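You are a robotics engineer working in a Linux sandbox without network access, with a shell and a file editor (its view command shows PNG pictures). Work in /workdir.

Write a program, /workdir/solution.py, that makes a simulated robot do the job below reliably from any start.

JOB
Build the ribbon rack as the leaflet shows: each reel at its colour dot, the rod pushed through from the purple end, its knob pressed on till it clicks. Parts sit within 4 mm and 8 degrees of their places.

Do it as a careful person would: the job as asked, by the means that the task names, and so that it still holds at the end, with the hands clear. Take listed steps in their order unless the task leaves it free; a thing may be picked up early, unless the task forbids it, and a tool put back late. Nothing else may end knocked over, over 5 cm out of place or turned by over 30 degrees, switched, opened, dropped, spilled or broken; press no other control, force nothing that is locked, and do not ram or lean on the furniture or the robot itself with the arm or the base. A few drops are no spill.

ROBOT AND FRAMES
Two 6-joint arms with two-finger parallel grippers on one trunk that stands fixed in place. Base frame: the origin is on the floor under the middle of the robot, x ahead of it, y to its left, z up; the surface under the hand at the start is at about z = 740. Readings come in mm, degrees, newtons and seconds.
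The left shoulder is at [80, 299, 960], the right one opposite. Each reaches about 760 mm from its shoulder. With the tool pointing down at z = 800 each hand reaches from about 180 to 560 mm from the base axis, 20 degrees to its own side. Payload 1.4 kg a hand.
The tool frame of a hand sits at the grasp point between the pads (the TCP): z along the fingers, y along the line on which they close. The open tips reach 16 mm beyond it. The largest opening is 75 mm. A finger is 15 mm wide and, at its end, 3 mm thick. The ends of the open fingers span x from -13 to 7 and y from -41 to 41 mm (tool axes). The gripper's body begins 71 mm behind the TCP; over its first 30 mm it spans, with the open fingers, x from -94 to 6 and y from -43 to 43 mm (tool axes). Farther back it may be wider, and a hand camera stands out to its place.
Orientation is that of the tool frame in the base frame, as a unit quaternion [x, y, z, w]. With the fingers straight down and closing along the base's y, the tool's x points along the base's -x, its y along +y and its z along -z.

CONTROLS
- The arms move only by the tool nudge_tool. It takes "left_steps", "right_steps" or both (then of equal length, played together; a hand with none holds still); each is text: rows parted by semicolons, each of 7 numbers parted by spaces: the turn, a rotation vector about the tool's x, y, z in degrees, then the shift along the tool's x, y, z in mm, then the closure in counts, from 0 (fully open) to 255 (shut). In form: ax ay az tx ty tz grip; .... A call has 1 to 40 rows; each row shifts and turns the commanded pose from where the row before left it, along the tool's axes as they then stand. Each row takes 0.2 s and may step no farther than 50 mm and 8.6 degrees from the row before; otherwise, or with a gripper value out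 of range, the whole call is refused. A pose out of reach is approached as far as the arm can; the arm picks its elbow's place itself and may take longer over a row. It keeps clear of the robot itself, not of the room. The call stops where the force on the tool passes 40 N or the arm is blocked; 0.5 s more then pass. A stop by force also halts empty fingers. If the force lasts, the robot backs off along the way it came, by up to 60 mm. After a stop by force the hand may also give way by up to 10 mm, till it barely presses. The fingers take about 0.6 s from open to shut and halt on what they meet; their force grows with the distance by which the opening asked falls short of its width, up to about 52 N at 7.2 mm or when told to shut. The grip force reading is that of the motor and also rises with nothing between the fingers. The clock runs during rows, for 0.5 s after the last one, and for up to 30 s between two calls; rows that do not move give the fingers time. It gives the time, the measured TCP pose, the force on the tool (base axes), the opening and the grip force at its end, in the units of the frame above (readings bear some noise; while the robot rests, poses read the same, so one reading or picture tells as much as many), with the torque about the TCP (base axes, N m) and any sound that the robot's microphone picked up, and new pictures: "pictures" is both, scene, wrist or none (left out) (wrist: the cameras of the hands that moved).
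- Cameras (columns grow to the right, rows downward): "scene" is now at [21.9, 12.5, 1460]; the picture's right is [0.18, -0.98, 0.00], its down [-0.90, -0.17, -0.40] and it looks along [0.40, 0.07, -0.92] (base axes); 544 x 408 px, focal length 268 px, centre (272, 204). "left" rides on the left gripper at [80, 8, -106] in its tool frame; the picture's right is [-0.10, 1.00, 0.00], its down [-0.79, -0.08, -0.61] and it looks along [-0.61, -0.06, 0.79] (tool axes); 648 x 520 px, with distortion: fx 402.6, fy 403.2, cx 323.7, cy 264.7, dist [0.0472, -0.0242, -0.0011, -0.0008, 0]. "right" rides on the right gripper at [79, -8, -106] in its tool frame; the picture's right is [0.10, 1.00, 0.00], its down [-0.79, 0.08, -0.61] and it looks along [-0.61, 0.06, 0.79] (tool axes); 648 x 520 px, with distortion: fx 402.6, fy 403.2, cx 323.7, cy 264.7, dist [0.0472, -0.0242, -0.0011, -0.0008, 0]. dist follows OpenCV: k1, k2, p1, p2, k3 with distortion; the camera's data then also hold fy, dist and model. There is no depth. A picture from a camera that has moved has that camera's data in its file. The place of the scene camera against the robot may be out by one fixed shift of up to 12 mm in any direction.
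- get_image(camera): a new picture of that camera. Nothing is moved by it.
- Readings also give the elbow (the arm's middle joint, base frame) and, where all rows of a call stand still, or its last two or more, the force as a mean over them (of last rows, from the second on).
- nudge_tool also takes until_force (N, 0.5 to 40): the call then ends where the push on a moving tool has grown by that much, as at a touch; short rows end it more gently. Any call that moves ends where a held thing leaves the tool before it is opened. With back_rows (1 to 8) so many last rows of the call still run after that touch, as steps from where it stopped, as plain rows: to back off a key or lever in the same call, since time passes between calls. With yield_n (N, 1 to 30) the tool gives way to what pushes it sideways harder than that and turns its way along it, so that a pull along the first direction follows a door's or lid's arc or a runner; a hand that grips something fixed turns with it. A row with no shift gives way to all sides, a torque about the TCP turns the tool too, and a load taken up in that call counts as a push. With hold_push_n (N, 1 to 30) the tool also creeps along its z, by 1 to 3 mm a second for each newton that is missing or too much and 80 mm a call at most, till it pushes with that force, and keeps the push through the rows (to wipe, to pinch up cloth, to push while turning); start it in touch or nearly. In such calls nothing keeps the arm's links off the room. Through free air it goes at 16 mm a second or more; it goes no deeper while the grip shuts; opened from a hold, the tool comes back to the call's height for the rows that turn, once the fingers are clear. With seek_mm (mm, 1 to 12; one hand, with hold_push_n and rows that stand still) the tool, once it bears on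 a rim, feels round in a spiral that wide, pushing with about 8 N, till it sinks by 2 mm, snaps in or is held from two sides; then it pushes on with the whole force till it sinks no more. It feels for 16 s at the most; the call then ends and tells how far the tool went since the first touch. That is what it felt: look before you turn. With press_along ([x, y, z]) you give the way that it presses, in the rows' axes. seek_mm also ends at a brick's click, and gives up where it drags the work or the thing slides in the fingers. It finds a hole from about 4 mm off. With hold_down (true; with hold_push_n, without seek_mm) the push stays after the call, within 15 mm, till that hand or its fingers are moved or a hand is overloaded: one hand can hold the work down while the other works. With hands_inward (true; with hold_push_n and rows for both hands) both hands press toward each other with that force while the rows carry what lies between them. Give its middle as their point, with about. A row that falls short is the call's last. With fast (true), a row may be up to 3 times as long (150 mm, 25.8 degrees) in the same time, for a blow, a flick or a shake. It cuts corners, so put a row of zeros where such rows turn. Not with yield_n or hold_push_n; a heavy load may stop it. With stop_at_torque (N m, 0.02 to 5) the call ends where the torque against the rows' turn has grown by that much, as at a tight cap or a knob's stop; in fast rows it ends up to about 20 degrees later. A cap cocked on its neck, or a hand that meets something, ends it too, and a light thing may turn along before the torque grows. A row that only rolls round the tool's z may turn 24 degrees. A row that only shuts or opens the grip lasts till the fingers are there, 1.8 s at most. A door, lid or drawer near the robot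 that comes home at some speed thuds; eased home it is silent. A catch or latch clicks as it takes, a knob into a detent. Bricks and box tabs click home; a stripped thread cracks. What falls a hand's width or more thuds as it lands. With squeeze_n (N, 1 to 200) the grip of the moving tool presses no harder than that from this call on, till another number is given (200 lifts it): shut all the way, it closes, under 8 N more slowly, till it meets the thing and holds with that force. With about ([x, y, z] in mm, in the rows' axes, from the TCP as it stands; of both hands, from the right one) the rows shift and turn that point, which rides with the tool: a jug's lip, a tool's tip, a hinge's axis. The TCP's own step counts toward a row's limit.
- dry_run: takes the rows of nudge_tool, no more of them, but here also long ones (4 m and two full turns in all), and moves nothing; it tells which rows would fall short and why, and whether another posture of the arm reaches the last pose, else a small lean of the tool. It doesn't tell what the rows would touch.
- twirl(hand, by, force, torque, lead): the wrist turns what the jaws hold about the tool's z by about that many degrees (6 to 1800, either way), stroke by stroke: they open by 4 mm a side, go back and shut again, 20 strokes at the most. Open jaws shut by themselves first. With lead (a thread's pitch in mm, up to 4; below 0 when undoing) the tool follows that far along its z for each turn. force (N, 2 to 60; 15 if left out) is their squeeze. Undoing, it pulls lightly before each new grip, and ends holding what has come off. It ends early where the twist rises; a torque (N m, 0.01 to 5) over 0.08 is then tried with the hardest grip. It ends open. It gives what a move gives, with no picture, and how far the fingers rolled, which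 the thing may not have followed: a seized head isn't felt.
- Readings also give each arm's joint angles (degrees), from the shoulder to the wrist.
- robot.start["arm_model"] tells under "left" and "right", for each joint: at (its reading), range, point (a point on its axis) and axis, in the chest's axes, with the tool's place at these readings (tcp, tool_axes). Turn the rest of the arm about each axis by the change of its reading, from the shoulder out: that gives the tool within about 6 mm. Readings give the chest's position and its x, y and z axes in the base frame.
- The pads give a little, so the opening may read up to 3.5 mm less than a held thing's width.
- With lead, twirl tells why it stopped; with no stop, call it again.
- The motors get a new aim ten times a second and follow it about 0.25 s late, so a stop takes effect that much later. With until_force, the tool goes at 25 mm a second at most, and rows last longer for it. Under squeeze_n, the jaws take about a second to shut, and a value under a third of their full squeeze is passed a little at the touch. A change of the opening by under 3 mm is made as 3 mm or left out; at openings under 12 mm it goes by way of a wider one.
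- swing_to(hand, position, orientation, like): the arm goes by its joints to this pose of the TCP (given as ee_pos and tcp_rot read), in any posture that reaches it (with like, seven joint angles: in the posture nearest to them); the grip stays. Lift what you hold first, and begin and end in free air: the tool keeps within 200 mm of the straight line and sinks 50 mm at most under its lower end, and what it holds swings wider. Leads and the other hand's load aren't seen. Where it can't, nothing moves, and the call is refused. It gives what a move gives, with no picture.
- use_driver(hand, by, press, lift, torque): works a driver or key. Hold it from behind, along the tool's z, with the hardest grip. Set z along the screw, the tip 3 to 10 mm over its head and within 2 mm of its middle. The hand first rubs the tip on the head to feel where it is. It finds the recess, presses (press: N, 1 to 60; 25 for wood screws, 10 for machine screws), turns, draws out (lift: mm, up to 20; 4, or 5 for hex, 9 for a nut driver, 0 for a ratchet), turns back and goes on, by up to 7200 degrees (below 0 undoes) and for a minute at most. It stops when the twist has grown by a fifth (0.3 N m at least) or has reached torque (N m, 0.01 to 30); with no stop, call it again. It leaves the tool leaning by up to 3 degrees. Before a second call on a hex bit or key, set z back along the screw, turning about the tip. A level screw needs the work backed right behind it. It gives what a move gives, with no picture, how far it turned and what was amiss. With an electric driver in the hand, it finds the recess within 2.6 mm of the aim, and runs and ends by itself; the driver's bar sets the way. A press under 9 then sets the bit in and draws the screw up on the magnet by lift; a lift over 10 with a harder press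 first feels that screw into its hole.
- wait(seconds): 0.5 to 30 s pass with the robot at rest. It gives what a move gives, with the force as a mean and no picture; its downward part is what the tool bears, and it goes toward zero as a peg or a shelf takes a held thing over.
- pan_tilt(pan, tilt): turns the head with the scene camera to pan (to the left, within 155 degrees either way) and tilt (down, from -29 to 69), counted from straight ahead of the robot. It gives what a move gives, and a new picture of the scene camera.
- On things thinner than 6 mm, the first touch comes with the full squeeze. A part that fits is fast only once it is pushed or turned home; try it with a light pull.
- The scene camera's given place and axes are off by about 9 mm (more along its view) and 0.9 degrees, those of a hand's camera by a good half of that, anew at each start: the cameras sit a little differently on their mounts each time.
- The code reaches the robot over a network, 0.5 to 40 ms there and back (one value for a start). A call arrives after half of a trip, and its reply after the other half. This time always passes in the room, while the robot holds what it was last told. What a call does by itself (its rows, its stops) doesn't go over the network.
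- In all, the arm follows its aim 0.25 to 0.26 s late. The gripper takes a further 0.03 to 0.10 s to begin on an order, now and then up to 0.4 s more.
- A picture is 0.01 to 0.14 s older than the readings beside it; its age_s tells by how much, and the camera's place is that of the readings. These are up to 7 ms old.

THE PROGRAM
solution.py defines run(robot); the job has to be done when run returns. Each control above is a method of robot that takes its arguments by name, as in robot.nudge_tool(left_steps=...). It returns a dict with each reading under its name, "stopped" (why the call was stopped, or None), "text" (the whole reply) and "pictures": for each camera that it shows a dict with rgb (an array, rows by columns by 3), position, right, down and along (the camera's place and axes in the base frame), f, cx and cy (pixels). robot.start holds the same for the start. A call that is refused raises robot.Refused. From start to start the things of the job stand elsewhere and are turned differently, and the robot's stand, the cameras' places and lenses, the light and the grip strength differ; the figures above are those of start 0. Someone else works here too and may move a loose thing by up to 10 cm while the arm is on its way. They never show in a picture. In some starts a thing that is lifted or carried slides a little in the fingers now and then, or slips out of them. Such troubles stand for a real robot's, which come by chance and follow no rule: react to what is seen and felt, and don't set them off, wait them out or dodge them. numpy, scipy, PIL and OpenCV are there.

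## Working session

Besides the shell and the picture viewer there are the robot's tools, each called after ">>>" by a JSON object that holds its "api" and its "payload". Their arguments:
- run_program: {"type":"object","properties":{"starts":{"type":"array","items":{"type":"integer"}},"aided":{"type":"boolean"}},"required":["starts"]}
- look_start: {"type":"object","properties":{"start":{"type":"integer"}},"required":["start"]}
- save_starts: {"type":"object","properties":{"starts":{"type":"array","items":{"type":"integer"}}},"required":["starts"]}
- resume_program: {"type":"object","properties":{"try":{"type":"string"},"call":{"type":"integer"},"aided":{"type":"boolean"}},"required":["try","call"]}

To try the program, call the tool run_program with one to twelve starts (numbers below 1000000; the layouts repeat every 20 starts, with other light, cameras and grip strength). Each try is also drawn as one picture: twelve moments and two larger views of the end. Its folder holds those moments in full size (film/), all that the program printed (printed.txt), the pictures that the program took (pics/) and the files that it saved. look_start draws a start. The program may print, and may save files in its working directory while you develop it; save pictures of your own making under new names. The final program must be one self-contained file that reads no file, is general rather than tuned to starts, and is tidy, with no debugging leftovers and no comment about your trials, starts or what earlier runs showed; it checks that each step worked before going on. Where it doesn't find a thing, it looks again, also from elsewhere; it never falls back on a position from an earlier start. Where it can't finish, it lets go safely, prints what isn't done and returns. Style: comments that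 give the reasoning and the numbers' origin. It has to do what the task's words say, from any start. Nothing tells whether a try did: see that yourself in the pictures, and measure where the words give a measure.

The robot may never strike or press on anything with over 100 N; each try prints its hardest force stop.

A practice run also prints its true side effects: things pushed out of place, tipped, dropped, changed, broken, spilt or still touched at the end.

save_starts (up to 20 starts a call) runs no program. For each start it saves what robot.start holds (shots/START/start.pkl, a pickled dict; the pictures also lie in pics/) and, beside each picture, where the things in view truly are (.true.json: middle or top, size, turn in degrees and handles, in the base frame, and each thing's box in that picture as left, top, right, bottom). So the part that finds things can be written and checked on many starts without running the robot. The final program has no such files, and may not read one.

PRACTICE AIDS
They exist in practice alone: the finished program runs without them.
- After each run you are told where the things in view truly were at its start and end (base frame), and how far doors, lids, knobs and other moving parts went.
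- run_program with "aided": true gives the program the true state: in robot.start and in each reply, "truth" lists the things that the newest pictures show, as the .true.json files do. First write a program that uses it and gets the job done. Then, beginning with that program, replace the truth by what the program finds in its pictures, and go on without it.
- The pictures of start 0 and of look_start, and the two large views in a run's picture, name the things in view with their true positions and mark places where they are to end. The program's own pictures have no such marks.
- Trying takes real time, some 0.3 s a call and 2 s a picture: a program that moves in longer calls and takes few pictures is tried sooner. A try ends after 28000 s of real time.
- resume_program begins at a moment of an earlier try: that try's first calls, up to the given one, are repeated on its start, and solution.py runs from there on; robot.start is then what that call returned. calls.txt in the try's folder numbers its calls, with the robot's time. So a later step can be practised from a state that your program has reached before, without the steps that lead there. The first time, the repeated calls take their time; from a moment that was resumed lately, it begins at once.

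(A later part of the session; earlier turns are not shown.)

```bash
cd /workdir; cat dev/src/5_find.py dev/src/6_cell.py dev/exp5.py dev/wrap.py dev/mk.sh dev/res.sh dev/lg.sh
```

```text
# ---------------------------------------------------------------- finding things

def dot_blobs(view):
    rgb = cv2.GaussianBlur(view.rgb, (0, 0), .8)
    a, b = redness(rgb), yellowness(rgb)
    masks = {'red': (a > .6) & (b < .3) & (rgb[..., 0] > 70), 'green': (a < -.25) & (b > .15),
             'blue': (b < -.3) & (a < 0), 'purple': (b < -.3) & (a > .15)}
    for colour, mask in masks.items():
        n, _, stats, middles = cv2.connectedComponentsWithStats(mask.astype(np.uint8))
        for i in range(1, n):
            if stats[i, cv2.CC_STAT_AREA] > 20:
                yield colour, middles[i], stats[i, cv2.CC_STAT_AREA]


def bases_from_dots(view):
    """Rough poses of the base, one for each row of dots in the right order and at the right pitch."""
    dots = []
    for colour, uv, area in dot_blobs(view):
        p, du, dv = view.at_height(uv + np.array([[0, 0], [1, 0], [0, 1]]), BOARD_Z + BASE_HEIGHT)
        if 50 < area * abs(np.cross(du - p, dv - p)[2]) < 300:     # a dot covers 150 mm2
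            dots.append((DOT_Y[colour], uv, p))
    rows = {}
    for y1, _, p1 in dots:
        for y2, _, p2 in dots:
            if y2 < y1 and abs(norm(p1 - p2) / (y1 - y2) - 1) < .25:
                way = (p1 - p2) / (y1 - y2)
                row = tuple(i for i, (y, _, p) in enumerate(dots) if norm(p2 + way * (y - y2) - p) < 6)
                rows[row] = frame(np.array([np.cross(unit(way), Z), unit(way), Z]).T, p2 - way * y2)
    for row in sorted(rows, key=len, reverse=True)[:3]:
        T = rows[row] @ shift(-DOT_X * X)
        P, uv = [[DOT_X, dots[i][0], 0] for i in row], [dots[i][1] for i in row]
        x = least_squares(lambda x: np.r_[(view.project(T @ twist(x), P) - uv).ravel(),
                                          x / [15, 15, 15, 2, 2, 5]], np.zeros(6), loss='soft_l1').x
        yield T @ twist(x)


def bare_base(view):
    """The pose of the empty base, wherever it is in the view, or None."""
    for guess in bases_from_dots(view) if view else ():
        fit = Fit([(view, base_shape)], guess, (20, 20, 20, 5, 5, 5), (20, 12, 6, 3, 2))
        if fit.share > .6 and fit.count > 150 and fit.pose[2, 2] > .96:
            return fit.pose
    return None

# ---------------------------------------------------------------- the work cell

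class Part:
    def __init__(self, kind, pose):
        self.kind, self.pose = kind, pose

    def hulls(self):
        return [apply(self.pose, hull) for hull in self.kind.hulls]


class Cell:
    """Both arms, and what is known of the things before them."""

    def __init__(self, robot):
        self.robot, self.reading = robot, dict(robot.start)
        self.arms = self.left, self.right = Arm(self, 'left'), Arm(self, 'right')
        self.base = None     # the rack's base, where it was last seen
        self.built = []      # parts on the rack, with their poses in the base's frame
        self.loose = []      # parts that were seen lying about

    def note(self, reply):
        self.reading.update(reply)
        return reply

    def other(self, arm):
        return self.left if arm is self.right else self.right

    def play(self, aims, pressing=False):
        """Plays the joint aims of one or both arms."""
        for i in range(0, max(map(len, aims.values())), 40):
            some = {arm: path[i:i + 40] for arm, path in aims.items()}
            before = {arm: arm.motors() for arm in some}
            steps = {f'{arm.side}_steps': arm.rows(path) for arm, path in some.items()}
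            reply = self.note(self.robot.nudge_tool(**steps, pictures='none'))
            whole = not reply['stopped'] and 'out of reach' not in reply['text']
            for arm, path in some.items():
                arm.played(before[arm], path, whole, pressing)
            if not whole:
                raise Trouble(reply['stopped'] or 'a move fell short')

    # -- getting about

    def clear_height(self):
        """16 mm over all that stands on the board: the arms may sag by 10 mm on their way."""
        reels = any(part.kind.round for part in self.built)
        return BOARD_Z + 16 + (BASE_HEIGHT + 54 if reels else 58)

    def raised(self, arm, T):
        return shift(0, 0, max(0, self.clear_height() - arm.lowest(T))) @ T

    def travel(self, arm, T):
        """Up, across and down to T."""
        start = arm.pose()
        up, over = self.raised(arm, start), self.raised(arm, T)
        if up[2, 3] > start[2, 3] + 3:
            arm.move(up, step=15)
        arm.move(*[self.raised(arm, between(up, over, s)) for s in (.25, .5, .75, 1)])
        if over[2, 3] > T[2, 3] + 3:
            arm.move(T, step=12)

    def park(self, arm):
        """Beside its own shoulder, where the other arm has the whole board to itself."""
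        T = shift(270, 400 * arm.sign, 940) @ hand_down()
        if norm(gap(T, arm.pose())) > 30:
            self.travel(arm, T)

    def least_pitch(self, arm, poses, most, room=5):
        """The least forward pitch at which the arm reaches all of poses(pitch), or None."""
        for pitch in range(0, most + 1, 5):
            if all(arm.room(T) > room for T in poses(pitch)):
                return pitch
        return None

    def view_from(self, arm, target, yaw, lean, distance, below=23.):
        """Looks at the target from the side given by yaw; None if the arm can't get there."""
        def pose(pitch):
            return self.raised(arm, arm.viewpoint(target, hand_down(yaw, lean, pitch), distance, below))
        pitch = self.least_pitch(arm, lambda pitch: [pose(pitch)], 30, 8)
        if pitch is None:
            return None
        self.travel(arm, pose(pitch))
        return arm.look()

    # -- the base as the common reference

    def find_base(self, arm):
        for y in 0, 220, -220:
            for x in 370, 520, 230:
                T = bare_base(self.view_from(arm, np.array([x, y, BOARD_Z]), 0, 0, 380))
                if T is not None:
                    return shift(T[0, 3], T[1, 3], BOARD_Z + BASE_HEIGHT) @ turn(angles(T)[2] * Z)
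        raise Trouble('the base is nowhere to be seen')

    def calibrate(self, arm):
        sights = []
        for yaw, lean, y, distance in ((10, 15, 0, 360), (-15, 25, 30, 270), (45, 5, -30, 300),
                                       (85, 20, 0, 280), (75, 40, 30, 390), (30, 30, 20, 240), (0, 5, -40, 230)):
            seen = bare_base(self.view_from(arm, apply(self.base, [0, arm.sign * -y, 0]), -arm.sign * yaw, lean, distance))
            if seen is not None:
                sights.append((arm.q(), self.base @ inv(seen) @ arm.pose()))
                miss = arm.learn(sights)
        log('cal', len(sights), abs(miss[:-9]).reshape(-1, 6).max(1), arm.offsets, arm.moved)
        if len(sights) < 4:
            raise Trouble(f'the {arm.side} camera does not make out the base')

    def recentre(self):
        """So far the frame is that of the first rough sight of the base. The shoulders stand within
        a few millimetres of where the model has them, which sets it right."""
        told = np.array([arm.points[0] for arm in self.arms]) * [1, 1, 0]
        seen = told + [arm.moved * [1, 1, 0] for arm in self.arms]
        yaw = np.degrees(np.cross(unit(seen[0] - seen[1]), unit(told[0] - told[1]))[2])
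        change = shift(told.mean(0)) @ turn(yaw * Z) @ shift(-seen.mean(0))
        self.base = change @ self.base
        for arm in self.arms:
            arm.offsets = arm.offsets + np.eye(6)[0] * yaw * arm.axes[0, 2]
            arm.moved = apply(change, arm.points[0] + arm.moved) - arm.points[0]

    def base_in(self, view, known=None, spread=(5, 5, 3, .6, .6, 1.5)):
        """The base's pose as this view has it, or None. Seen from beyond an end, the rack hides
        most of its base, and the end plate there helps out."""
        known = self.base if known is None else known
        view = view.without([apply(arm.pose(), hull) for arm in self.arms for hull in arm.load()])
        hidden = [hull for part in self.built for hull in part.hulls()]
        near = [(view, placed(END_PLATE.seen, part.pose)) for part in self.built
                if part.kind is END_PLATE and view.eye(self.base)[1] / part.pose[1, 3] > 1.8]

        def fit(prior):
            T = prior
            for reaches in (10, 5), (3, 2):
                last = Fit([(view.without(hidden, T), base_shape)] + near, T, spread, reaches, prior)
                T = last.pose
            return last

        best = fit(known)
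        if best.share < .8:
            whole = [(view.without(hidden, known), base_shape)] + near
            guesses = best_shift(whole, known, (16, 1), (16, 1), (0, 1)), *bases_from_dots(view)
            best = max([best] + [fit(T) for T in guesses], key=lambda f: f.count)
        log('   base', six(inv(known) @ best.pose), best.count, round(best.share, 2), best.error)
        return best.pose if best.share > .55 and best.count > 30 else None

    def see_base(self, arm, *spread):
        """Takes the base from this hand's camera, so that what is left of the arm's error drops out."""
        view = arm.look()
        base = self.base_in(view, None, *spread)
        if base is None:
            raise Trouble('the base is not where it was')
        self.base = base
        return view


def run(robot):
    job=Job(robot); L,R=job.arms
    _watch(robot.start.get('truth',[]))
    for arm in job.arms: log('mount',arm.find_mount(robot.start['pictures'][arm.side]),six(arm.mount))
    job.park(R); job.base=job.find_base(L); log('base',six(job.base))
    for arm in job.arms:
        job.park(job.other(arm)); job.calibrate(arm)
    job.recentre(); log('base',six(job.base))
    tb=_SEEN['rack base'][0]; _W[:]=[shift(tb[0],tb[1],765.5)@inv(job.base)]; log('true base',tb)
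    for arm,ts in ((R,((-30,-250),(110,-60))),(L,((-20,230),(110,120)))):
        job.park(job.other(arm))
        for x,y in ts: job.view_from(arm,apply(job.base,[x,y,-5]),0,0,300,18)
    lay={END_PLATE:[(-81,-255,764),(19,-305,764)],DIVIDER:[(-81,-205,764),(-81,-305,764),(19,-205,764),(19,-255,764)],ROD:[(134,-28,766)],KNOB:[(134,158,759)],
         REELS['purple']:[(-71,180,776)],REELS['red']:[(-71,230,776)],REELS['green']:[(-71,280,776)],REELS['yellow']:[(34,230,776)],REELS['blue']:[(34,280,776)]}
    B0=job.base.copy()
    job.find=lambda k: Part(k,B0@shift(np.array(lay[k].pop(0))-[0,0,765.5]))
    steps=[(job.fit_plate,(END_PLATE if s in (0,5) else DIVIDER,s)) for s in (0,5,1,2,3,4)]+[(job.fit_reel,(c,)) for c in DOT_Y]+[(job.thread_rod,()),(job.press_knob,())]
    bad=0
    for f,a in steps:
        try: f(*a)
        except Exception as e:
            log('FAILED',repr(e),_tb.format_exc()[-500:] if not isinstance(e,Trouble) else ''); print('FAILED',f.__name__,repr(e)[:90]); bad+=1
            robot.get_image(camera='scene')
            for arm in job.arms:
                arm.look()
                if arm.part is not None and arm.holds(): return
                arm.part=None; arm.set_opening(60)
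                job.travel(arm,shift(0,0,max(0,900-arm.pose()[2,3]))@arm.pose()); arm.look(); arm.set_opening(75); job.park(arm)
            robot.get_image(camera='scene')
            if bad>1 or f==job.thread_rod: return
            steps[-2:]=[]
    for arm in job.arms: job.park(arm)
    job.view_from(L,job.base[:3,3],0,25,260)

# ======================================================== dev logging (not part of the program)
import pickle as _pk, time as _tm, traceback as _tb
np.set_printoptions(suppress=True, linewidth=220, precision=2)
_LOG = open('log.txt', 'w'); _VIEWS = []; _N = [0]
def log(*a): print(f'[{_N[0]}]', *a, file=_LOG, flush=True)
class _Robot:
    def __init__(s, r): s._r = r; s.start = r.start; s.Refused = r.Refused; s.truth = r.start.get('truth')
    def __getattr__(s, k):
        f = getattr(s._r, k)
        def g(**kw):
            _snap(); _N[0] += 1
            r = f(**kw)
            if r.get('truth') and k == 'get_image': s.truth = r['truth']; _watch(s.truth)
            extra = [l for l in r.get('text', '').split('\n') if l and not l.startswith(('time', 'left_', 'right_', 'chest', 'head pan', 'left joints allow', 'right joints allow', 'taken'))]
            if k != 'get_image' and (extra or r.get('stopped')): log('  >>', k, r.get('stopped'), '|'.join(extra)[:400])
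            return r
        return g
_V0 = View.__init__
def _vinit(s, pic):
    _V0(s, pic); s.n = _N[0]; s.pic = {k: v for k, v in pic.items() if k != 'rgb'}; s.marks = []; _VIEWS.append(s)
View.__init__ = _vinit
_F0 = Fit.__init__
def _finit(s, sights, T, *a, **k):
    _F0(s, sights, T, *a, **k)
    for v, shape in sights:
        P, e, n, w = find_edges(v, s.pose, shape, 2)
        if len(P):
            uv = v.project(s.pose, P); v.marks.append((uv, (abs(np.sum((uv - e) * n, 1)) < 1) & (w > .15), s.pose, v.pose.copy()))
Fit.__init__ = _finit
_JL = []
_P0 = Cell.play
def _play(s, aims, pressing=False, **o):
    pre = {a: (a.motors(), a.aim.copy()) for a in aims}; r = False
    try: _P0(s, aims, pressing, **o); r = True
    finally:
      for a in aims: _JL.append(dict(n=_N[0], side=a.side, q0=pre[a][0], a0=pre[a][1], aims=np.array(aims[a]), q=a.motors(), ok=r, o=o, pressing=pressing, W=np.r_[a.read('wrist_force'), a.read('ft_torque')], J=a.chain(a.q())[1], T=a.pose(), t=s.reading['time']))
Cell.play = _play
_run = run
def run(robot):
    try: _run(_Robot(robot))
    except Exception: log(_tb.format_exc()); print(_tb.format_exc()[-600:])
    finally:
        _pk.dump([dict(n=v.n, pic=v.pic, rgb=cv2.imencode('.png', v.rgb.astype(np.uint8))[1], pose=v.pose, free=cv2.imencode('.png', v.free)[1], marks=v.marks) for v in _VIEWS], open('views.pkl', 'wb'))
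        _pk.dump(_JL, open('joints.pkl', 'wb')); _snap(); _pk.dump(_STATES, open('states.pkl', 'wb'))
# ---- checkpoints: the job's state as it stands after each call (taken just before the next one)
import io as _io, base64 as _b64
_KINDS = {k.name: k for k in [END_PLATE, DIVIDER, ROD, KNOB, *REELS.values()]}
_STATES = {}; _JOB = []
_C0 = Cell.__init__
def _cinit(s, robot): _C0(s, robot); _JOB[:] = [s]
Cell.__init__ = _cinit
def _snap():
    if not _JOB: return
    j = _JOB[0]
    def part(p): return None if p is None else (p.kind.name, {k: v for k, v in p.__dict__.items() if k != 'kind'})
    arms = [dict({k: v for k, v in a.__dict__.items() if k not in ('cell', 'robot', 'part')}, part=part(a.part)) for a in j.arms]
    rest = {k: v for k, v in j.__dict__.items() if k not in ('robot', 'reading', 'arms', 'left', 'right', 'built', 'loose') and not callable(v)}
    try: _STATES[_N[0]] = _pk.dumps(dict(arms=arms, rest=rest, built=[part(p) for p in j.built], loose=[part(p) for p in j.loose], reading={k: v for k, v in j.reading.items() if k not in ('pictures', 'truth')}))
    except Exception as e: pass
def restore(robot, blob, n):
    st = _pk.loads(_b64.b64decode(blob)); _N[0] = n
    def part(p):
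        if p is None: return None
        q = Part.__new__(Part); q.__dict__.update(p[1]); q.kind = _KINDS[p[0]]; return q
    robot.start = dict(st['reading'], **{k: v for k, v in robot.start.items() if k not in ('arm_model',)})
    j = Job(robot); j.__dict__.update(st['rest']); j.built = [part(p) for p in st['built']]; j.loose = [part(p) for p in st['loose']]
    for a, d in zip(j.arms, st['arms']): a.__dict__.update(d); a.part = part(d['part'])
    return j
# ---- truth watcher (aided runs)
_SEEN = {}; _W = [np.eye(4)]
def _watch(truth):
    j = _JOB[0] if _JOB else None
    for t in truth:
        if 'centre' not in t: continue
        c = np.array(t['centre'], float); old = _SEEN.setdefault(t['name'], [])
        held = None
        if j is not None:
            for a in j.arms:
                if a.part is not None:
                    mid = apply(_W[0] @ a.pose() @ a.grip, [0, 0, 0 if a.part.kind.round else 13])
                    if a.part.kind.name.split()[-1] in t['name'] and norm(mid - c) < 25: held = mid
        if held is not None: log('    T held', t['name'], c - held, t.get('yaw'), t.get('tilt')); continue
        if not any(norm(c - o) < 2.5 for o in old):
            if _N[0] > 45: log('    T new', t['name'], c, t.get('yaw'), t.get('tilt'))
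            old.append(c)
#!/bin/bash
# mk.sh [extra files]: dev build -> solution.py ; dev/lib.py is the bare build
cd /workdir; cat dev/src/*.py > dev/lib.py; cat dev/lib.py "$@" dev/wrap.py > solution.py; python -m py_compile solution.py
#!/bin/bash
# res.sh RUN CALL 'python statements using job' : dev build that resumes from a checkpoint
cd /workdir; python - "$@" > /tmp/res.py <<'P'
import sys,pickle,base64
run,n,code=sys.argv[1],int(sys.argv[2]),sys.argv[3]
S=pickle.load(open(f'runs/{run}/states.pkl','rb'))
print(f"def run(robot):\n    job=restore(robot,{base64.b64encode(S[n])!r},{n}); L,R=job.arms\n"+''.join('    '+l+'\n' for l in code.split('\n')))
P
dev/mk.sh /tmp/res.py
#!/bin/bash
# lg.sh run-glob pattern : compact log
for d in /workdir/runs/$1*; do echo "== $(basename $d)"; grep -E "${2:-.}" $d/log.txt | cut -c1-${3:-220} | sed 's/  */ /g; s/\[ /[/g; s/ \]/]/g; s/np.float64//g'; done
```

```bash
cd /workdir; cat dev/src/7_job.py; cat dev/dbg.py dev/v.py
```

```text
# ---------------------------------------------------------------- the job

LEAN = 35            # for rod and knob: the fingers' sloping edge then stands clear of the end plates
ROD_HOME = -4.2      # the rod's middle along the rack when its head is at the end plate
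STUB_TIP = 104
END_ON = (3, 1, 2, .5, .5, 1)


def slot_pose(slot):
    return shift(AXIS_X, SLOT_Y[slot], 0)


class Job(Cell):

    # -- taking hold

    def place(self, part):
        return self.base @ part.pose if part in self.built else part.pose

    def refine(self, arm, part):
        """Looks at a part from near by and corrects its place."""
        view, shape = arm.look(), part.kind.seen
        guess = best_shift([(view, shape)], part.pose, (8, .8), (8, .8), (4, 2))
        fit = Fit([(view, shape)], guess, (5, 5, 2.5, .3, .01 if part.kind.round else .5, 3), (6, 3, 2), part.pose)
        log('  refine', part.kind.name, six(inv(part.pose) @ fit.pose), fit.count, round(fit.share, 2), fit.error)
        if fit.share < .5 or fit.count < 20:
            raise Trouble(f'the {part.kind.name} is not where it was')
        part.pose = fit.pose

    def take(self, arm, part, grasp, spare, aside):
        """Grasp is the tool's pose in the part's frame; the fingers open by spare on either side."""
        kind = part.kind
        arm.set_opening(kind.width + 2 * spare)
        self.travel(arm, self.place(part) @ shift(aside) @ grasp)
        if part in self.built:
            self.see_base(arm)
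            self.built.remove(part)
            part.pose = self.base @ part.pose
        else:
            self.refine(arm, part)
        T = part.pose @ grasp
        arm.move(shift(0, 0, 24) @ T, step=15)
        arm.settle(shift(0, 0, 24) @ T, within=(1.5, 3, 1.5), tries=2)
        arm.move(T, step=8)
        arm.settle(T, within=(1, 1, 1), tries=4)
        arm.set_opening(0)
        for _ in range(3):
            if arm.width() > kind.width + 2:     # the fingers have met the rails that it lies between
                log('  wide', arm.width(), six(inv(part.pose) @ arm.pose()), arm.read('wrist_force'))
                arm.set_opening(kind.width + 2 * spare)
                T = shift(0, 0, 1.2) @ T
                arm.settle(T, within=(1, .5, 1), tries=3)
                arm.set_opening(0)
        # Shut, the fingers have the part midway between them and square to them.
        G = inv(arm.pose()) @ part.pose
        off = six(grasp @ G)
        log('  took', kind.name, arm.width(), off)
        slide = np.cross(grasp[:3, 1], np.cross(off[:3], grasp[:3, 1]))
        arm.part, arm.grip = part, inv(grasp) @ shift(slide) @ turn(grasp[:3, 1] * (off[3:] @ grasp[:3, 1]))
        if not arm.holds():
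            raise Trouble(f'the fingers did not get the {kind.name}')
        arm.move(shift(0, 0, 20) @ arm.pose(), step=5)

    def check_grip(self, arm, views, pivot):
        """Finds the part in the fingers. It can only have slid along them or turned between them."""
        kind, T = arm.part.kind, arm.pose() @ arm.grip
        sights = [(view, kind.shape) for view in views]
        closing = abs(arm.grip[1, :3]).argmax()
        free = [axis for axis in range(3) if axis != closing]
        spin = 0 if kind.round and closing == 1 else 1
        E = np.eye(3)
        poses = np.array([T @ shift(pivot + a * E[free[0]] + b * E[free[1]]) @ turn(c * E[closing]) @ shift(-pivot)
                          for a, b, c in grid((7, 1), (7, 1), (9 * spin, 3) if kind is not ROD else (4, .25))])
        spread = np.full(6, .2)
        spread[free], spread[3 + closing] = 5, 5 if spin else .01
        if kind is ROD:
            spread[[2, 5]] = 2, .7
        if kind in (ROD, KNOB):
            spread[1] = .7
        at = shift(pivot)
        about = [(view, placed(shape, inv(at))) for view, shape in sights]
        stayed = Fit(about, T @ at, np.minimum(spread, 1.5), (4, 3, 2))
        slid = Fit(about, best_of(sights, T, poses) @ at, spread, (4, 3, 2), T @ at)
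        fit = slid if slid.count > 1.1 * stayed.count else stayed
        log('  grip', kind.name, six(inv(T @ at) @ fit.pose), fit.count, round(fit.share, 2), 'SLID' if fit is slid else '', stayed.count)
        if fit.share < .4:
            raise Trouble(f'the {kind.name} is not to be made out in the fingers')
        arm.grip = inv(arm.pose()) @ fit.pose @ inv(at)

    def let_go(self, arm, spare):
        arm.relax()
        kind, arm.part = arm.part.kind, None
        arm.set_opening(kind.width + 2 * spare)

    def on_rack(self, arm, goal):
        """The held part's pose against its goal on the rack."""
        return gap(inv(self.base) @ arm.pose() @ arm.grip, goal)

    # -- plates and reels

    def lower_in(self, arm, goal, entry, tip, tries):
        """Lowers the held part to its goal on the rack; entry mm above it, it may catch on a rim.
        Friction holds a tip where it lands, and the wrist is too soft to drag it along. So the
        part is tapped down by the shoulder alone, which leaves the other joints where they were
        set, and is lifted and aimed anew until it sinks in. True if it has."""
        point, rim_at = apply(arm.grip, tip), entry

        def tool(*p):
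            return self.base @ shift(p) @ goal @ inv(arm.grip)

        def height():
            return self.on_rack(arm, goal)[2] - rim_at

        def stroke(mm):
            arm.turn_joints(np.eye(6)[SHOULDER] * mm / sink[2], 3, mm < 0)

        def come_down():
            """Straight down from over the rails, which stand 9 mm high beside the slots."""
            arm.move(tool(0, 0, entry + 16), step=8)
            self.see_base(arm)
            arm.settle(tool(0, 0, entry + 14), point, within=(1.5, 3, 1.5), tries=3)
            arm.move(tool(0, 0, entry + 5), step=4)

        self.travel(arm, tool(0, 0, entry + 16))
        come_down()
        for dx, dy in tries:
            self.see_base(arm)
            sink = arm.jacobian(point)[:3, SHOULDER]
            way = sink / sink[2]
            aimed = arm.settle(shift(4.5 * way) @ tool(dx, dy, rim_at), point, unit(way), (.5, 1.8, (1.3, 1.3, .8)), 12)
            before = self.on_rack(arm, goal)
            if height() > 7.5 and arm.read('wrist_force')[2] > 2.5:
                log('  stuck', before, arm.read('wrist_force'))
                come_down()
                continue
            stroke(-9 - height())
            if height() > -4 and arm.read('wrist_force')[2] < 3:
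                stroke(-12)
            log('  tap', aimed, (dx, dy), before[:3] - [0, 0, rim_at] - way * (before[2] - rim_at), before[2:] - [entry, 0, 0, 0], '->', self.on_rack(arm, goal)[:3] - [0, 0, entry], arm.read('wrist_force'))
            if height() > -2:
                rim_at = (rim_at + entry + np.clip(height() + rim_at - entry + 1, -1, 3)) / 2
                stroke(4 - height())
                continue
            for extra in (6, 14):
                x, y = self.on_rack(arm, goal)[:2]
                arm.move(tool(x / 2, y / 2, -extra), step=4, pressing=True)
                self.see_base(arm)
                log('  home', self.on_rack(arm, goal), arm.read('wrist_force'))
                if self.on_rack(arm, goal)[2] < 3.5:
                    return True
            arm.move(shift(0, 0, 5 - height()) @ arm.pose(), step=4)
        arm.move(shift(0, 0, 16) @ arm.pose(), step=4)
        return False

    def plate_pitch(self, arm, source, slot, most):
        """The pitch at which to hold a plate, with 4 degrees to spare should it turn in the fingers."""
        def poses(pitch):
            return [shift(0, 0, up) @ T @ shift(0, 0, 32) @ hand_down(pitch=p) for up in (0, 72)
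                    for T, p in ((source, pitch), (self.base @ slot_pose(slot), pitch - 4))]
        return self.least_pitch(arm, poses, most)

    def carry_plate(self, arm, part, slot, pitch):
        other = self.other(arm)
        self.park(other)
        self.take(arm, part, shift(0, 0, 32) @ hand_down(pitch=pitch), 12, (0, 25, 45))
        for reach in (0, 1, 1.5, 1):
            # Edge-on, the hand's own camera can't tell how far forward the plate sits; the other one can.
            spot = self.base @ shift(-30, 118 * arm.sign, 45)
            self.travel(arm, spot @ inv(arm.grip))
            side = self.view_from(other, spot[:3, 3], -85 * other.sign, 22, 380, 33)
            own = self.see_base(arm)
            side.pose = self.base @ inv(self.base_in(side)) @ side.pose
            self.check_grip(arm, [own, side], AXIS_Z * Z)
            self.park(other)
            if self.lower_in(arm, slot_pose(slot), TAB, -TAB * Z,
                             np.array([(0, 0), (0, 0), (-1, 0), (1, 0), (0, .5), (0, -.5)]) * max(reach, .6)):
                break
        else:
            raise Trouble(f'the {part.kind.name} does not go in')
        self.let_go(arm, 6)
        part.pose = slot_pose(slot)
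        self.built.append(part)
        arm.move(shift(0, 0, 32) @ arm.pose(), step=10)
        arm.set_opening(75)

    def fit_plate(self, kind, slot):
        part = self.find(kind)
        pitch = self.plate_pitch(self.right, part.pose, slot, 25)
        log('PLATE', slot, pitch)
        if pitch is not None:
            return self.carry_plate(self.right, part, slot, pitch)
        stage = 5 if kind is END_PLATE else 4
        self.carry_plate(self.right, part, stage, self.plate_pitch(self.right, part.pose, stage, 40))
        if stage != slot:
            self.carry_plate(self.left, part, slot, self.plate_pitch(self.left, self.place(part), slot, 40))

    def fit_reel(self, colour):
        arm, part = self.left, self.find(REELS[colour])
        grasp, goal = shift(0, 0, 29) @ hand_down(), shift(AXIS_X, DOT_Y[colour], 27)

        def pitched(T):
            return T @ turn(-Y * self.least_pitch(
                arm, lambda pitch: [shift(0, 0, up) @ T @ turn(-pitch * Y) @ grasp for up in (0, 85)], 45))

        log('REEL', colour)
        self.park(self.right)
        part.pose = pitched(part.pose)
        self.take(arm, part, grasp, 8, (0, -20, 45))
        goal = inv(self.base) @ pitched(self.base @ goal)
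        self.travel(arm, self.raised(arm, self.base @ goal @ grasp))
        self.check_grip(arm, [self.see_base(arm)], np.zeros(3))
        if not self.lower_in(arm, goal, 38, np.zeros(3), [(0, 0), (0, -1), (0, 1), (0, 0), (0, -2), (0, 2)] * 2):
            raise Trouble(f'the {colour} reel does not go in')
        self.let_go(arm, 3)
        part.pose = goal
        self.built.append(part)
        arm.move(shift(0, 0, 25) @ arm.pose(), step=8)
        arm.set_opening(75)

    # -- rod and knob

    def take_round(self, arm, part, y, depth, aside):
        """Takes rod or knob across its axis, with the camera behind it and the fingers clear of the board."""
        aspect = hand_down(-90 * arm.sign, LEAN)
        pitch = self.least_pitch(arm, lambda pitch: [shift(0, 0, up) @ part.pose @ turn(-pitch * Y) @ shift(0, y, 8) @ aspect
                                                     for up in (0, 60)], 45, 2)
        part.pose = part.pose @ turn(-pitch * Y)
        lowest = apply(part.pose @ shift(0, y, 0) @ aspect, np.vstack(hand_hulls(22)))[:, 2].min()
        up = np.clip((part.pose[2, 3] - depth - lowest) / np.cos(np.radians(pitch)), 8, 14)
        log('  pitch', pitch, 'up', up)
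        self.take(arm, part, shift(0, y, up) @ aspect, 5, aside)

    def axis_goal(self, arm, y, travel):
        """The pose on the rack's axis at y, rolled so that the arm reaches it and travel mm before."""
        def goal(pitch):
            return shift(AXIS_X, y, AXIS_Z) @ turn(-pitch * Y)
        return goal(self.least_pitch(arm, lambda pitch: [
            self.base @ shift(0, arm.sign * back, 0) @ goal(pitch) @ inv(arm.grip) for back in (0, travel)], 45, 10))

    def thread_rod(self):
        arm, other, part = self.right, self.left, self.find(ROD)
        log('ROD')
        self.park(other)
        self.take_round(arm, part, -98.5, part.pose[2, 3] - BOARD_Z - 4, (0, -10, 35))
        goal = self.axis_goal(arm, ROD_HOME, 215)
        entry = SLOT_Y[5] - 6 - STUB_TIP - ROD_HOME

        def tool(y, x=0, z=0):
            return self.base @ shift(x, y, z) @ goal @ inv(arm.grip)

        def depth():
            return self.on_rack(arm, goal)[1]

        self.travel(arm, tool(entry - 30))
        self.check_grip(arm, [arm.look()], -93 * Y)
        point = apply(arm.grip, STUB_TIP * Y)
        for dx, dz in [(0, 0), (0, 0), (0, 1.5), (0, -1.5), (1.5, 0), (-1.5, 0)] * 2:
            for _ in range(2):
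                self.see_base(arm, END_ON)
                arm.settle(tool(entry - 10, dx, dz), point, self.base[:3, 1], (.6, 2, .7), 8)
            log('  aimed', six(inv(self.base @ shift(0, entry, 0) @ goal @ shift(0, STUB_TIP, 0)) @ arm.pose() @ arm.grip @ shift(0, STUB_TIP, 0)))
            for y in 3, 16:
                arm.steer(tool(entry + y, dx, dz), point, self.base[:3, 1], (.6, 2, 1.5), 3, True)
                log('  in', self.on_rack(arm, goal) - [0, entry, 0, 0, 0, 0], arm.read('wrist_force'))
            self.see_base(arm, END_ON)
            if depth() > entry + 10:
                break
            arm.move(tool(entry - 14), step=5)
        else:
            raise Trouble('the rod does not go in')
        self.view_from(other, apply(self.base, [0, 40, 20]), -60, 10, 330, 30)
        aside = np.array([0, 0, .5])
        for _ in range(16):
            was = depth()
            arm.move(tool(min(was + (30 if was < -70 else 20), 5), aside[0], aside[2]), step=6, pressing=True)
            self.see_base(arm, (3, 3, 2, .5, .5, 1))
            force = arm.read('wrist_force') @ self.base[:3, :3]
            log('  rod', self.on_rack(arm, goal), force, aside)
            # The holes guide the rod, so the hand gives way to them: 3 N stand for about 1 mm.
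            aside = np.clip(.7 * aside + .3 * (force - np.clip(force, -1, 1)), -3, 3)
            if depth() > -6:
                self.stub = self.find_stub(other)
                if self.stub is not None and self.stub > -3:
                    break
            if depth() < was + 4 and depth() > -100:
                self.reseat(arm)
        else:
            raise Trouble('the rod does not go through')
        self.reseat(arm)
        self.stub = self.find_stub(other)

    def find_stub(self, arm):
        """How far the rod stands from home, by its thin end beyond the red end plate; None if that doesn't show."""
        def tip(eye):
            P, *rest = ROD.shape(eye)
            return tuple(column[P[:, 1] > STUB_TIP - 6] for column in (P, *rest))

        view = arm.look()
        home = self.base_in(view) @ shift(AXIS_X, ROD_HOME, AXIS_Z - .5)
        guess = best_of([(view, tip)], home, np.array([home @ shift(x, y - 3, 0) for x, y in grid((1.5, .5), (6, .5))]))
        fit = Fit([(view, tip)], guess, (1, 4, .3, .01, .01, .01), (2, 2))
        log('  stub', six(inv(home) @ fit.pose), fit.count, fit.share, fit.error)
        return six(inv(home) @ fit.pose)[1] if fit.share > .6 else None

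    def reseat(self, arm):
        """Lets the rod drop into its holes and takes it again as it lies."""
        arm.relax()
        arm.set_opening(ROD.width + 8)
        arm.set_opening(0)

    def squeeze(self, left_to_go):
        """Both hands press towards each other along the rod, harder step by step, until it clicks.
        The wrists would bend by over 10 degrees under that force, so each motor is aimed ahead by
        what its share of the load costs it, and by what it has still given way."""
        way = self.base[:3, 1]
        rest = {arm: arm.q() for arm in self.arms}
        extra = {arm: np.zeros(6) for arm in self.arms}
        clicked = False
        for force in np.arange(2, 27, 2.):
            aims, gone = {}, {arm: gap(arm.pose(), arm.pose(rest[arm]))[:3] @ way for arm in self.arms}
            for arm in self.arms:
                J = arm.jacobian(arm.grip[:3, 3])
                along = np.linalg.solve(J, np.r_[way, 0, 0, 0])
                held = rest[arm] + along * (gone[arm] - gone[self.other(arm)]) / 2
                extra[arm] += .5 * (held - arm.q())
                lead = np.degrees(J[:3].T @ way) / 1000 * -arm.sign * force / STIFFNESS
                aim = held + arm.band[:, 0] + lead + extra[arm]
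                aims[arm] = [arm.aim + (aim - arm.aim) * s for s in (1 / 3, 2 / 3, 1, 1)]
            self.play(aims, True)
            log('  press', force, round(left_to_go(), 1), *[x for a in self.arms for x in (a.read('wrist_force'), gap(a.pose(), a.pose(rest[a])))])
            clicked = any(sound in self.reading['text'] for sound in ('click', 'snap'))
            if clicked:
                break
        eased = {arm: arm.lead([arm.q()])[0] for arm in self.arms}
        n = int(max(abs(arm.aim - eased[arm]).max() for arm in self.arms) / 1.5) + 1
        self.play({arm: [arm.aim + (eased[arm] - arm.aim) * (i + 1) / n for i in range(n)] for arm in self.arms}, True)
        return clicked

    def press_knob(self):
        arm, back = self.left, self.right
        log('KNOB')
        self.base = self.base_in(arm.look())
        rod_at = back.pose()[:3, 3] - (self.stub or 0) * self.base[:3, 1]
        part = self.find(KNOB)
        self.take_round(arm, part, 4, 5.3, (0, 10, 35))
        goal = self.axis_goal(arm, ROD_HOME + STUB_TIP, 45)

        def rod_y():
            return (back.pose()[:3, 3] - rod_at) @ self.base[:3, 1]

        def tool(y, x=0, z=0):
            return self.base @ shift(x, y + rod_y(), z - .5) @ goal @ inv(arm.grip)

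        def left_to_go():
            return self.on_rack(arm, goal)[1] - rod_y()

        self.travel(arm, tool(40))
        self.check_grip(arm, [arm.look()], np.zeros(3))
        point = apply(arm.grip, -11 * Y)
        for dx, dz in [(0, 0), (0, 0), (0, 1.5), (0, -1.5), (1.5, 0), (-1.5, 0)]:
            for _ in range(2):
                self.see_base(arm, END_ON)
                arm.settle(tool(11 + 6, dx, dz), point, self.base[:3, 1], (.5, 2, .9), 8)
            log('  aimed', self.on_rack(arm, goal), left_to_go())
            for y in 9, 3:
                arm.steer(tool(y, dx, dz), point, self.base[:3, 1], (.5, 2, 1.5), 2, True)
                log('  touched', self.on_rack(arm, goal), left_to_go(), arm.read('wrist_force'), back.read('wrist_force'))
            if self.squeeze(left_to_go):
                break
            arm.move(tool(11 + 9), step=5)
        else:
            raise Trouble('the knob does not click')
        log('  eased', left_to_go())
        for a in self.arms:
            self.let_go(a, 6)
        for a in self.arms:
            a.move(shift(0, 10 * a.sign, 30) @ a.pose(), step=8)

    def build(self):
        for slot in (0, 5, 1, 2, 3, 4):
            self.fit_plate(END_PLATE if slot in (0, 5) else DIVIDER, slot)
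        for colour in DOT_Y:
            self.fit_reel(colour)
        self.thread_rod()
        self.press_knob()
        for arm in self.arms:
            self.park(arm)


import pickle,sys
sys.path.insert(0,'/workdir/dev')
from lib import *
from bundle import mont
np.set_printoptions(suppress=True,precision=2,linewidth=200)
def load(run):
    out={}
    for v in pickle.load(open(f'/workdir/runs/{run}/views.pkl','rb')):
        w=View(dict(v['pic'],rgb=cv2.imdecode(v['rgb'],1))); w.pose=v['pose']; w.free=cv2.imdecode(v['free'],0); w.marks=v['marks']; w.n=v['n']; w.hand='dist' in v['pic']; out[v['n']]=w
    return out
def draw(v,items,sc=3,half=(60,90),centre=None,gamma=.8,label=None):
    """items: (T,shape) or (T,points); crop around the first item"""
    im=cv2.resize((255*(v.rgb/255.)**gamma).astype(np.uint8),None,fx=sc,fy=sc,interpolation=cv2.INTER_CUBIC if sc>1 else cv2.INTER_AREA)
    for T,sh in items:
        if callable(sh):
            P,e,n,w=find_edges(v,T,sh,2); uv=v.project(T,P); good=(abs(np.sum((uv-e)*n,1))<1)&(w>.15)
        else: uv=v.project(T,sh); good=np.ones(len(uv),bool)
        if centre is None and len(uv): centre=(uv.min(0)+uv.max(0))/2
        for p,g in zip(uv,good): cv2.circle(im,tuple(np.round(((p+.5)*sc-.5)*16).astype(int)),18,(0,255,0) if g else (255,0,255),-1,cv2.LINE_AA,4)
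    if half: im=cv2.getRectSubPix(im,(int(2*half[0]*sc),int(2*half[1]*sc)),tuple(float(round(c*sc)) for c in centre))
    im=np.ascontiguousarray(im[::-1,::-1,::-1]); cv2.putText(im,str(label or v.n),(3,18),0,.6,(0,255,255),2); return im
def show(ims,cols): mont(ims,cols,'/workdir/pics/a.png')
import lib as _lib, re, glob
LOG=[]
_lib.log=lambda *a: LOG.append(a)
KINDS={k.name:k for k in [END_PLATE,DIVIDER,ROD,KNOB,*REELS.values()]}
_S={}
def state(run,n):
    if run not in _S: _S[run]=pickle.load(open(f'/workdir/runs/{run}/states.pkl','rb'))
    st=pickle.loads(_S[run][n])
    def part(p):
        if p is None: return None
        q=Part.__new__(Part); q.__dict__.update(p[1]); q.kind=KINDS[p[0]]; return q
    class R: start=st['reading']
    j=Job(R); j.__dict__.update(st['rest']); j.built=[part(p) for p in st['built']]; j.loose=[part(p) for p in st['loose']]
    for a,d in zip(j.arms,st['arms']): a.__dict__.update(d); a.part=part(d['part'])
    return j
def calls(run,pat): return [(int(re.match(r'\[(\d+)',l)[1]),l) for l in open(f'/workdir/runs/{run}/log.txt') if re.search(pat,l) and l[0]=='[']
#!/usr/bin/env python3
"""v.py run cols scale n[:x0,y0,x1,y1] ...   montage of logged views with fitted outlines -> pics/a.png"""
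import sys,pickle,cv2,numpy as np
sys.path.insert(0,'/workdir/dev')
from bundle import mont
V=pickle.load(open(f'/workdir/runs/{sys.argv[1]}/views.pkl','rb'))
if len(sys.argv)<3: print([v['n'] for v in V]); sys.exit()
cols,sc=int(sys.argv[2]),float(sys.argv[3]); ims=[]
for a in sys.argv[4:]:
    n,*c=a.split(':'); raw=n.endswith('r'); n=n.rstrip('r'); v=min(V[::-1],key=lambda v:abs(v['n']-int(n))) if n[0]!='i' else V[int(n[1:])]
    im=cv2.imdecode(v['rgb'],1)[...,::-1]; fr=cv2.imdecode(v['free'],0)
    im=cv2.resize((255*(im/255.)**.8).astype(np.uint8),None,fx=sc,fy=sc,interpolation=cv2.INTER_CUBIC if sc>1 else cv2.INTER_AREA)
    if not raw:
        cv2.drawContours(im,[(c_*sc).astype(np.int32) for c_ in cv2.findContours(1-fr,cv2.RETR_LIST,cv2.CHAIN_APPROX_SIMPLE)[0]],-1,(255,200,0),1)
        for uv,good,*_ in v['marks'][-8:]:
            for p,g in zip(uv,good): cv2.circle(im,tuple(np.round(((p+.5)*sc-.5)*16).astype(int)),16,(0,255,0) if g else (255,0,255),-1,cv2.LINE_AA,4)
    if 'dist' in v['pic']: im=im[::-1,::-1]
    if c: x0,y0,x1,y1=[int(int(x)*sc) for x in c[0].split(',')]; im=im[y0:y1,x0:x1]
    im=np.ascontiguousarray(im); cv2.putText(im,str(v['n']),(3,18),0,.6,(0,255,255),2); ims.append(im)
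mont(ims,cols,'/workdir/pics/a.png')
```

```bash
cd /workdir; ls runs | tail -20; dev/lg.sh 020 "FAILED|SLID|moving|T new|KNOB|ROD|>>|stuck|wide|took knob|took rod" 200 | head -150
```

```text
013_start11
014_start0
015_start0
016_start0
017_start0
018_start0
019_start2
019_start3
019_start4
019_start5
019_start6
019_start7
020_start22
020_start23
020_start26
020_start31
020_start36
020_start37
020_start48
020_start59
== 020_start22
[78] T new end plate [513. 4. 780.] -90.0 0
[110] T new end plate [513. 166. 780.] -91.0 0
[180] T new rack divider [513. 39. 780.] -90.0 0
[216] T new rack divider [513. 131. 780.] -90.0 0
[294] T new rack divider [513. 101. 780.] -90.0 0
[357] T new rack divider [513. 70. 780.] -91.0 0
[422] T new ribbon reel [513. 147. 794.] 0.0 90
[433] grip yellow reel [1.31 -0.03 -1.24 0. 0. 0.01] 41 0.73 SLID 35
[456] T new ribbon reel [513. 115. 794.] 0.0 90
[463] grip green reel [1.24 0.1 -0.91 -0. 0. -0.04] 43 0.8 SLID 38
== 020_start23
[96] T new end plate [463. -46. 780.] -90.0 0
[133] T new end plate [463. 116. 780.] -90.0 0
[204] T new rack divider [462. -11. 780.] -90.0 0
[245] T new rack divider [462. 82. 780.] -91.0 0
[282] T new rack divider [463. 51. 780.] -90.0 0
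[315] T new rack divider [462. 20. 780.] -90.0 0
[365] grip red reel [0.85 -0.03 0.66 0.01 0. 0.03] 58 0.81 SLID 52
[393] T new ribbon reel [463. 98. 794.] 179.0 90
[424] T new ribbon reel [462. 66. 794.] 180.0 90
[451] T new ribbon reel [462. 34. 794.] -1.0 90
[480] T new ribbon reel [462. 3. 794.] -1.0 90
[504] ROD
[509] T new ribbon reel [462. 6. 794.] -1.0 90
[509] T new ribbon reel [461. -27. 794.] -1.0 90
[518] took rod 20.4 [-0.13 0.2 -1.18 -0.16 -0.22 0.15]
[531] T new end plate [462. -43. 780.] -90.0 4
[541] T new ribbon reel [462. 37. 794.] 0.0 90
[550] T new ribbon reel [462. -24. 794.] -2.0 90
[561] KNOB
[574] took knob 19.3 [0.67 -0.09 -5.09 0.02 0.11 -0.24]
[577] >> nudge_tool stopped in row 8 (left hand): the held thing left the tool; the commanded pose is now the measured one heard: thud, thud|stopped in row 8 (left hand): the held thing left the too
[577] FAILED Trouble('stopped in row 8 (left hand): the held thing left the tool; the commanded pose is now the measured one') 
[578] T new end knob [559. 183. 759.] 106.0 0
== 020_start26
[80] T new end plate [313. 4. 780.] -90.0 0
[123] T new end plate [313. 166. 780.] -90.0 0
[204] T new rack divider [313. 38. 780.] -90.0 0
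[236] T new rack divider [313. 132. 780.] -90.0 0
[295] T new end plate [313. 7. 780.] -90.0 0
[318] T new rack divider [312. 103. 780.] -90.0 0
[355] T new rack divider [313. 72. 780.] -90.0 0
[391] T new rack divider [312. 41. 780.] -90.0 0
[418] T new ribbon reel [312. 150. 794.] -180.0 90
[447] T new ribbon reel [312. 119. 794.] -180.0 90
[456] grip green reel [1.46 0.03 -0.45 0.01 0. -0.02] 46 0.81 SLID 39
[474] T new ribbon reel [312. 88. 794.] -180.0 90
[504] T new ribbon reel [312. 58. 794.] -180.0 90
[504] T new rack base [308. 88. 761.] -90.0 0
[530] ROD
[536] T new ribbon reel [312. 26. 794.] -180.0 90
[541] took rod 20.4 [0.69 -0.42 0.9 -0.06 0.11 -0.45]
[581] T new rack divider [312. 135. 780.] -90.0 1
[583] T new end plate [312. 169. 781.] -90.0 3
[590] KNOB
[599] took knob 20.9 [-0.54 0.58 0.36 0.07 0.22 0.14]
[622] >> nudge_tool None heard: snap
[635] T new rack rod [313. 83. 793.] 0.0 90
[635] T new end knob [312. 187. 793.] 4.0 90
== 020_start31
[91] T new end plate [513. -45. 780.] -90.0 0
[124] T new end plate [513. 115. 780.] -90.0 0
[198] T new rack divider [512. -11. 780.] -91.0 0
[236] T new rack divider [513. 81. 780.] -90.0 0
[321] T new rack divider [513. 88. 780.] -90.0 0
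[321] T new end plate [513. 121. 780.] -90.0 0
[321] T new rack divider [513. 57. 780.] -90.0 0
[321] T new end plate [513. -39. 780.] -90.0 0
[321] T new rack base [509. 41. 761.] -90.0 0
[363] T new rack divider [513. -5. 780.] -90.0 0
[409] T new rack divider [513. 25. 780.] -90.0 0
[467] T new ribbon reel [513. 103. 794.] 0.0 90
== 020_start36
[82] T new end plate [463. 4. 780.] -90.0 0
[123] T new end plate [462. 166. 780.] -90.0 0
[189] T new rack divider [462. 38. 780.] -90.0 0
[220] T new rack divider [462. 131. 780.] -90.0 0
[287] T new rack divider [462. 101. 780.] -90.0 0
[369] T new rack divider [462. 70. 780.] -90.0 0
[426] T new ribbon reel [462. 147. 794.] -180.0 90
[452] T new ribbon reel [462. 117. 794.] -180.0 90
[476] T new ribbon reel [462. 85. 794.] -180.0 90
[523] T new ribbon reel [462. 53. 794.] 0.0 90
[544] ROD
[549] T new ribbon reel [462. 56. 794.] 0.0 90
[549] T new ribbon reel [462. 23. 794.] 0.0 90
[552] took rod 20.6 [-0.02 -0.12 0.42 0. -0.07 -0.07]
[600] KNOB
[610] took knob 20.6 [-0.23 0.4 -0.15 0.11 0.36 -0.01]
[615] grip knob [-0.05 -0.06 4.88 2.47 -0. 0.] 13 0.62 SLID 4
[641] >> nudge_tool None heard: snap
[654] T new ribbon reel [462. 26. 794.] 0.0 90
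[654] T new rack rod [462. 81. 794.] 0.0 90
[654] T new end knob [462. 185. 794.] 180.0 90
== 020_start37
[79] T new end plate [363. 4. 780.] -89.0 0
[112] T new end plate [362. 165. 780.] -89.0 0
[117] >> nudge_tool stopped in row 4 (right hand): the held thing left the tool; the commanded pose is now the measured one stopped in row 4 (right hand): the held thing left the tool; the commanded
[117] FAILED Trouble('stopped in row 4 (right hand): the held thing left the tool; the commanded pose is now the measured one') 
[118] T new end plate [373. -220. 784.] -90.0 14
[166] T new rack divider [363. 39. 780.] -89.0 0
[203] T new rack divider [361. 132. 780.] -89.0 0
[274] T new rack divider [362. 102. 780.] -88.0 0
[310] T new rack divider [362. 71. 780.] -88.0 0
[450] T new ribbon reel [361. 149. 794.] -179.0 90
== 020_start48
[76] T new end plate [413. -46. 780.] -90.0 0
[111] T new end plate [413. 116. 780.] -90.0 0
[198] T new rack divider [413. 82. 780.] -90.0 0
[232] T new rack divider [413. 51. 780.] -91.0 0
[263] T new rack divider [412. 20. 780.] -91.0 0
[300] T new rack divider [411. -12. 780.] -91.0 0
[326] T new ribbon reel [413. 98. 794.] 179.0 90
[353] T new ribbon reel [412. 67. 794.] 179.0 90
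[382] T new ribbon reel [412. 36. 794.] 179.0 90
[407] T new ribbon reel [412. 4. 794.] -1.0 90
[433] ROD
[439] T new ribbon reel [411. -28. 794.] -1.0 90
[442] took rod 20.3 [-0.19 -0.47 -0.07 0.01 0.11 -0.06]
[468] T new end plate [410. -45. 780.] -91.0 1
[468] T new ribbon reel [411. -25. 794.] -1.0 90
[474] FAILED Trouble('the base is not where it was') 
== 020_start59
[78] T new end plate [313. -46. 780.] -90.0 0
[117] T new end plate [313. 115. 780.] -90.0 0
[181] T new rack divider [312. 81. 780.] -90.0 0
[216] T new rack divider [312. 50. 780.] -90.0 0
[257] T new rack divider [313. 19. 780.] -90.0 0
[291] T new rack divider [313. -12. 780.] -90.0 0
[317] T new ribbon reel [312. 98. 794.] -180.0 90
[344] T new ribbon reel [312. 64. 794.] -180.0 90
[372] T new ribbon reel [312. 67. 794.] -180.0 90
[372] T new ribbon reel [312. 35. 794.] 180.0 90
[406] T new ribbon reel [312. 3. 794.] 180.0 90
[429] ROD
[435] T new ribbon reel [312. -27. 794.] 180.0 90
[439] took rod 20.3 [-0.88 -0.68 -0.52 0.17 0.06 0.1]
[486] KNOB
```

```bash
cd /workdir; free -m; cat /sys/fs/cgroup/memory.max 2>/dev/null; sed -n '/^\[561\]/,$p' runs/020_start23/log.txt | cut -c1-220; echo; grep -E '^\[(10[0-9]|11[0-9]|12[0-3])\]' runs/020_start37/log.txt | cut -c1-220; echo; sed -n '/^\[433\]/,$p' runs/020_start48/log.txt | cut -c1-220; ls runs/020_start37 runs/020_start48
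```

```text
               total        used        free      shared  buff/cache   available
Mem:            3984         321        3671          13         216        3663
Swap:              0           0           0
[561]     T held rack rod [ 1.54 -3.74 -0.13] 1.0 90
[561]    base [ 2.14 -1.91  0.94 -0.03  0.23 -0.61] 200 0.89 [0.35 0.66 0.89 0.27 0.44 0.22]
[561]   stub [ 1.06  0.21 -0.02 -0.    0.    0.  ] 15 0.9375 [0.6  0.69 0.3  0.01 0.01 0.01]
[561] KNOB
[562]     T held rack rod [ 1.54 -3.74 -0.13] 1.0 90
[562]    base [ 2.1  -1.81  0.95 -0.06  0.22 -0.61] 198 0.88 [0.35 0.66 0.9  0.28 0.44 0.22]
[562]   pitch 0 up 11.821467763081273
[566]     T held rack rod [ 1.61 -3.3   0.71] 1.0 90
[566]   refine knob [ 4.13 -1.57 -0.35  0.01 -0.    0.89] 40 0.93 [0.16 1.34 0.72 0.3  0.01 1.3 ]
[574]   took knob 19.3 [ 0.67 -0.09 -5.09  0.02  0.11 -0.24]
[577]   >> nudge_tool stopped in row 8 (left hand): the held thing left the tool; the commanded pose is now the measured one heard: thud, thud|stopped in row 8 (left hand): the held thing left the tool; the commanded pos
[577] FAILED Trouble('stopped in row 8 (left hand): the held thing left the tool; the commanded pose is now the measured one') 
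[578]     T held rack rod [ 1.73 -3.39  0.47] 0.0 90
[578]     T new end knob [559. 183. 759.] 106.0 0
[579]     T held rack rod [ 1.73 -3.39  0.47] 0.0 90
[582]     T held rack rod [ 1.58 -2.99  0.51] 0.0 90
[585]     T held rack rod [ 1.77 -2.99  0.62] 0.0 90

[101]   tap True (np.float64(0.0), np.float64(0.0)) [ 0.38 -0.05  0.  ] [ 4.46 -0.27 -0.63 -0.03] -> [-1.14  0.55 -9.41] [-1.2 -0.4  0.1]
[103]     T held end plate [-0.4  -0.    1.21] -89.0 0
[103]    base [ 0.35  0.08 -0.62 -0.01 -0.08  0.28] 183 0.97 [0.11 0.1  0.17 0.21 0.23 0.1 ]
[103]   home [ 0.54 -0.19  0.7   0.08  0.26 -0.3 ] [0.7 0.4 8.6]
[107] PLATE 5 0
[112]     T new end plate [362. 165. 780.] -89.0 0
[112]   refine end plate [-1.71 -2.47 -2.22 -0.07  0.01 -0.41] 75 0.85 [0.45 0.18 1.13 0.26 0.47 0.56]
[115]   took end plate 11.7 [0.63 0.5  0.65 0.05 0.18 0.07]
[117]   >> nudge_tool stopped in row 4 (right hand): the held thing left the tool; the commanded pose is now the measured one stopped in row 4 (right hand): the held thing left the tool; the commanded pose is now the mea
[117] FAILED Trouble('stopped in row 4 (right hand): the held thing left the tool; the commanded pose is now the measured one') 
[118]     T new end plate [ 373. -220.  784.] -90.0 14

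[433] ROD
[435]   pitch 0 up 8.0
[439]     T new ribbon reel [411. -28. 794.] -1.0 90
[439]   refine rod [-1.39 -2.08 -2.49  0.    0.    0.04] 119 0.92 [0.17 1.15 0.83 0.27 0.01 0.11]
[442]   took rod 20.3 [-0.19 -0.47 -0.07  0.01  0.11 -0.06]
[447]     T held rack rod [-0.6   2.93 -0.96] -1.0 90
[447]   grip rod [ 0.06  0.14 -0.46 -0.3  -0.    0.3 ] 98 1.0  98
[448]     T held rack rod [-0.17  2.79 -0.01] -1.0 90
[448]    base [-0.34  0.02 -0.63 -0.1  -0.26 -0.54] 120 0.8 [0.48 0.98 0.5  0.35 0.41 0.36]
[457]     T held rack rod [-0.12  2.29 -0.73] -5.0 89
[457]    base [-0.52  0.08  0.33 -0.09  0.08  0.47] 109 0.84 [0.46 0.97 0.47 0.33 0.39 0.35]
[465]   aimed [  1.81 -11.48  -0.2    0.53   0.58   0.14]
[466]   in [ 1.53  3.17 -1.63  0.45  0.91  0.6 ] [0.4 0.2 0.6]
[467]   in [ 1.64 17.24 -0.49  0.73  0.91  1.05] [ 1.4 -0.1 -0.7]
[468]     T new end plate [410. -45. 780.] -91.0 1
[468]     T new ribbon reel [411. -25. 794.] -1.0 90
[468]     T held rack rod [-0.36  1.61 -0.42] -6.0 89
[468]    base [ 0.39 -0.01  0.5  -0.18 -0.13 -0.2 ] 92 0.89 [0.54 0.97 0.47 0.34 0.4  0.4 ]
[470]     T held rack rod [-0.3   1.53 -0.44] -6.0 89
[472]     T held rack rod [0.01 1.73 0.29] -3.0 90
[472]    base [-0.44 -0.72  0.59 -0.34 -0.23 -0.45] 63 0.72 [0.62 2.56 0.68 0.37 0.45 0.4 ]
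[472]   rod [   0.73 -137.85    0.53    0.36    0.25    0.54] [ 1.44 -1.15  0.17] [0.  0.  0.5]
[474]     T held rack rod [-0.52  1.67 -0.67] 0.0 90
[474]    base [ 2.23 -1.08  0.16 -0.22 -0.22 -0.62] 31 0.52 [0.84 2.03 0.72 0.43 0.42 0.67]
[474] FAILED Trouble('the base is not where it was') 
[475]     T held rack rod [-0.52  1.67  0.33] 0.0 90
[476]     T held rack rod [-0.52  1.67  0.33] 0.0 90
[479]     T held rack rod [-0.38  1.59  0.23] 0.0 90
[482]     T held rack rod [-0.34  1.4   0.21] 0.0 90
runs/020_start37:
log.txt
pics
printed.txt
solution.py

runs/020_start48:
calls.txt
film
film.png
joints.pkl
log.txt
pics
printed.txt
solution.py
states.pkl
views.pkl
```

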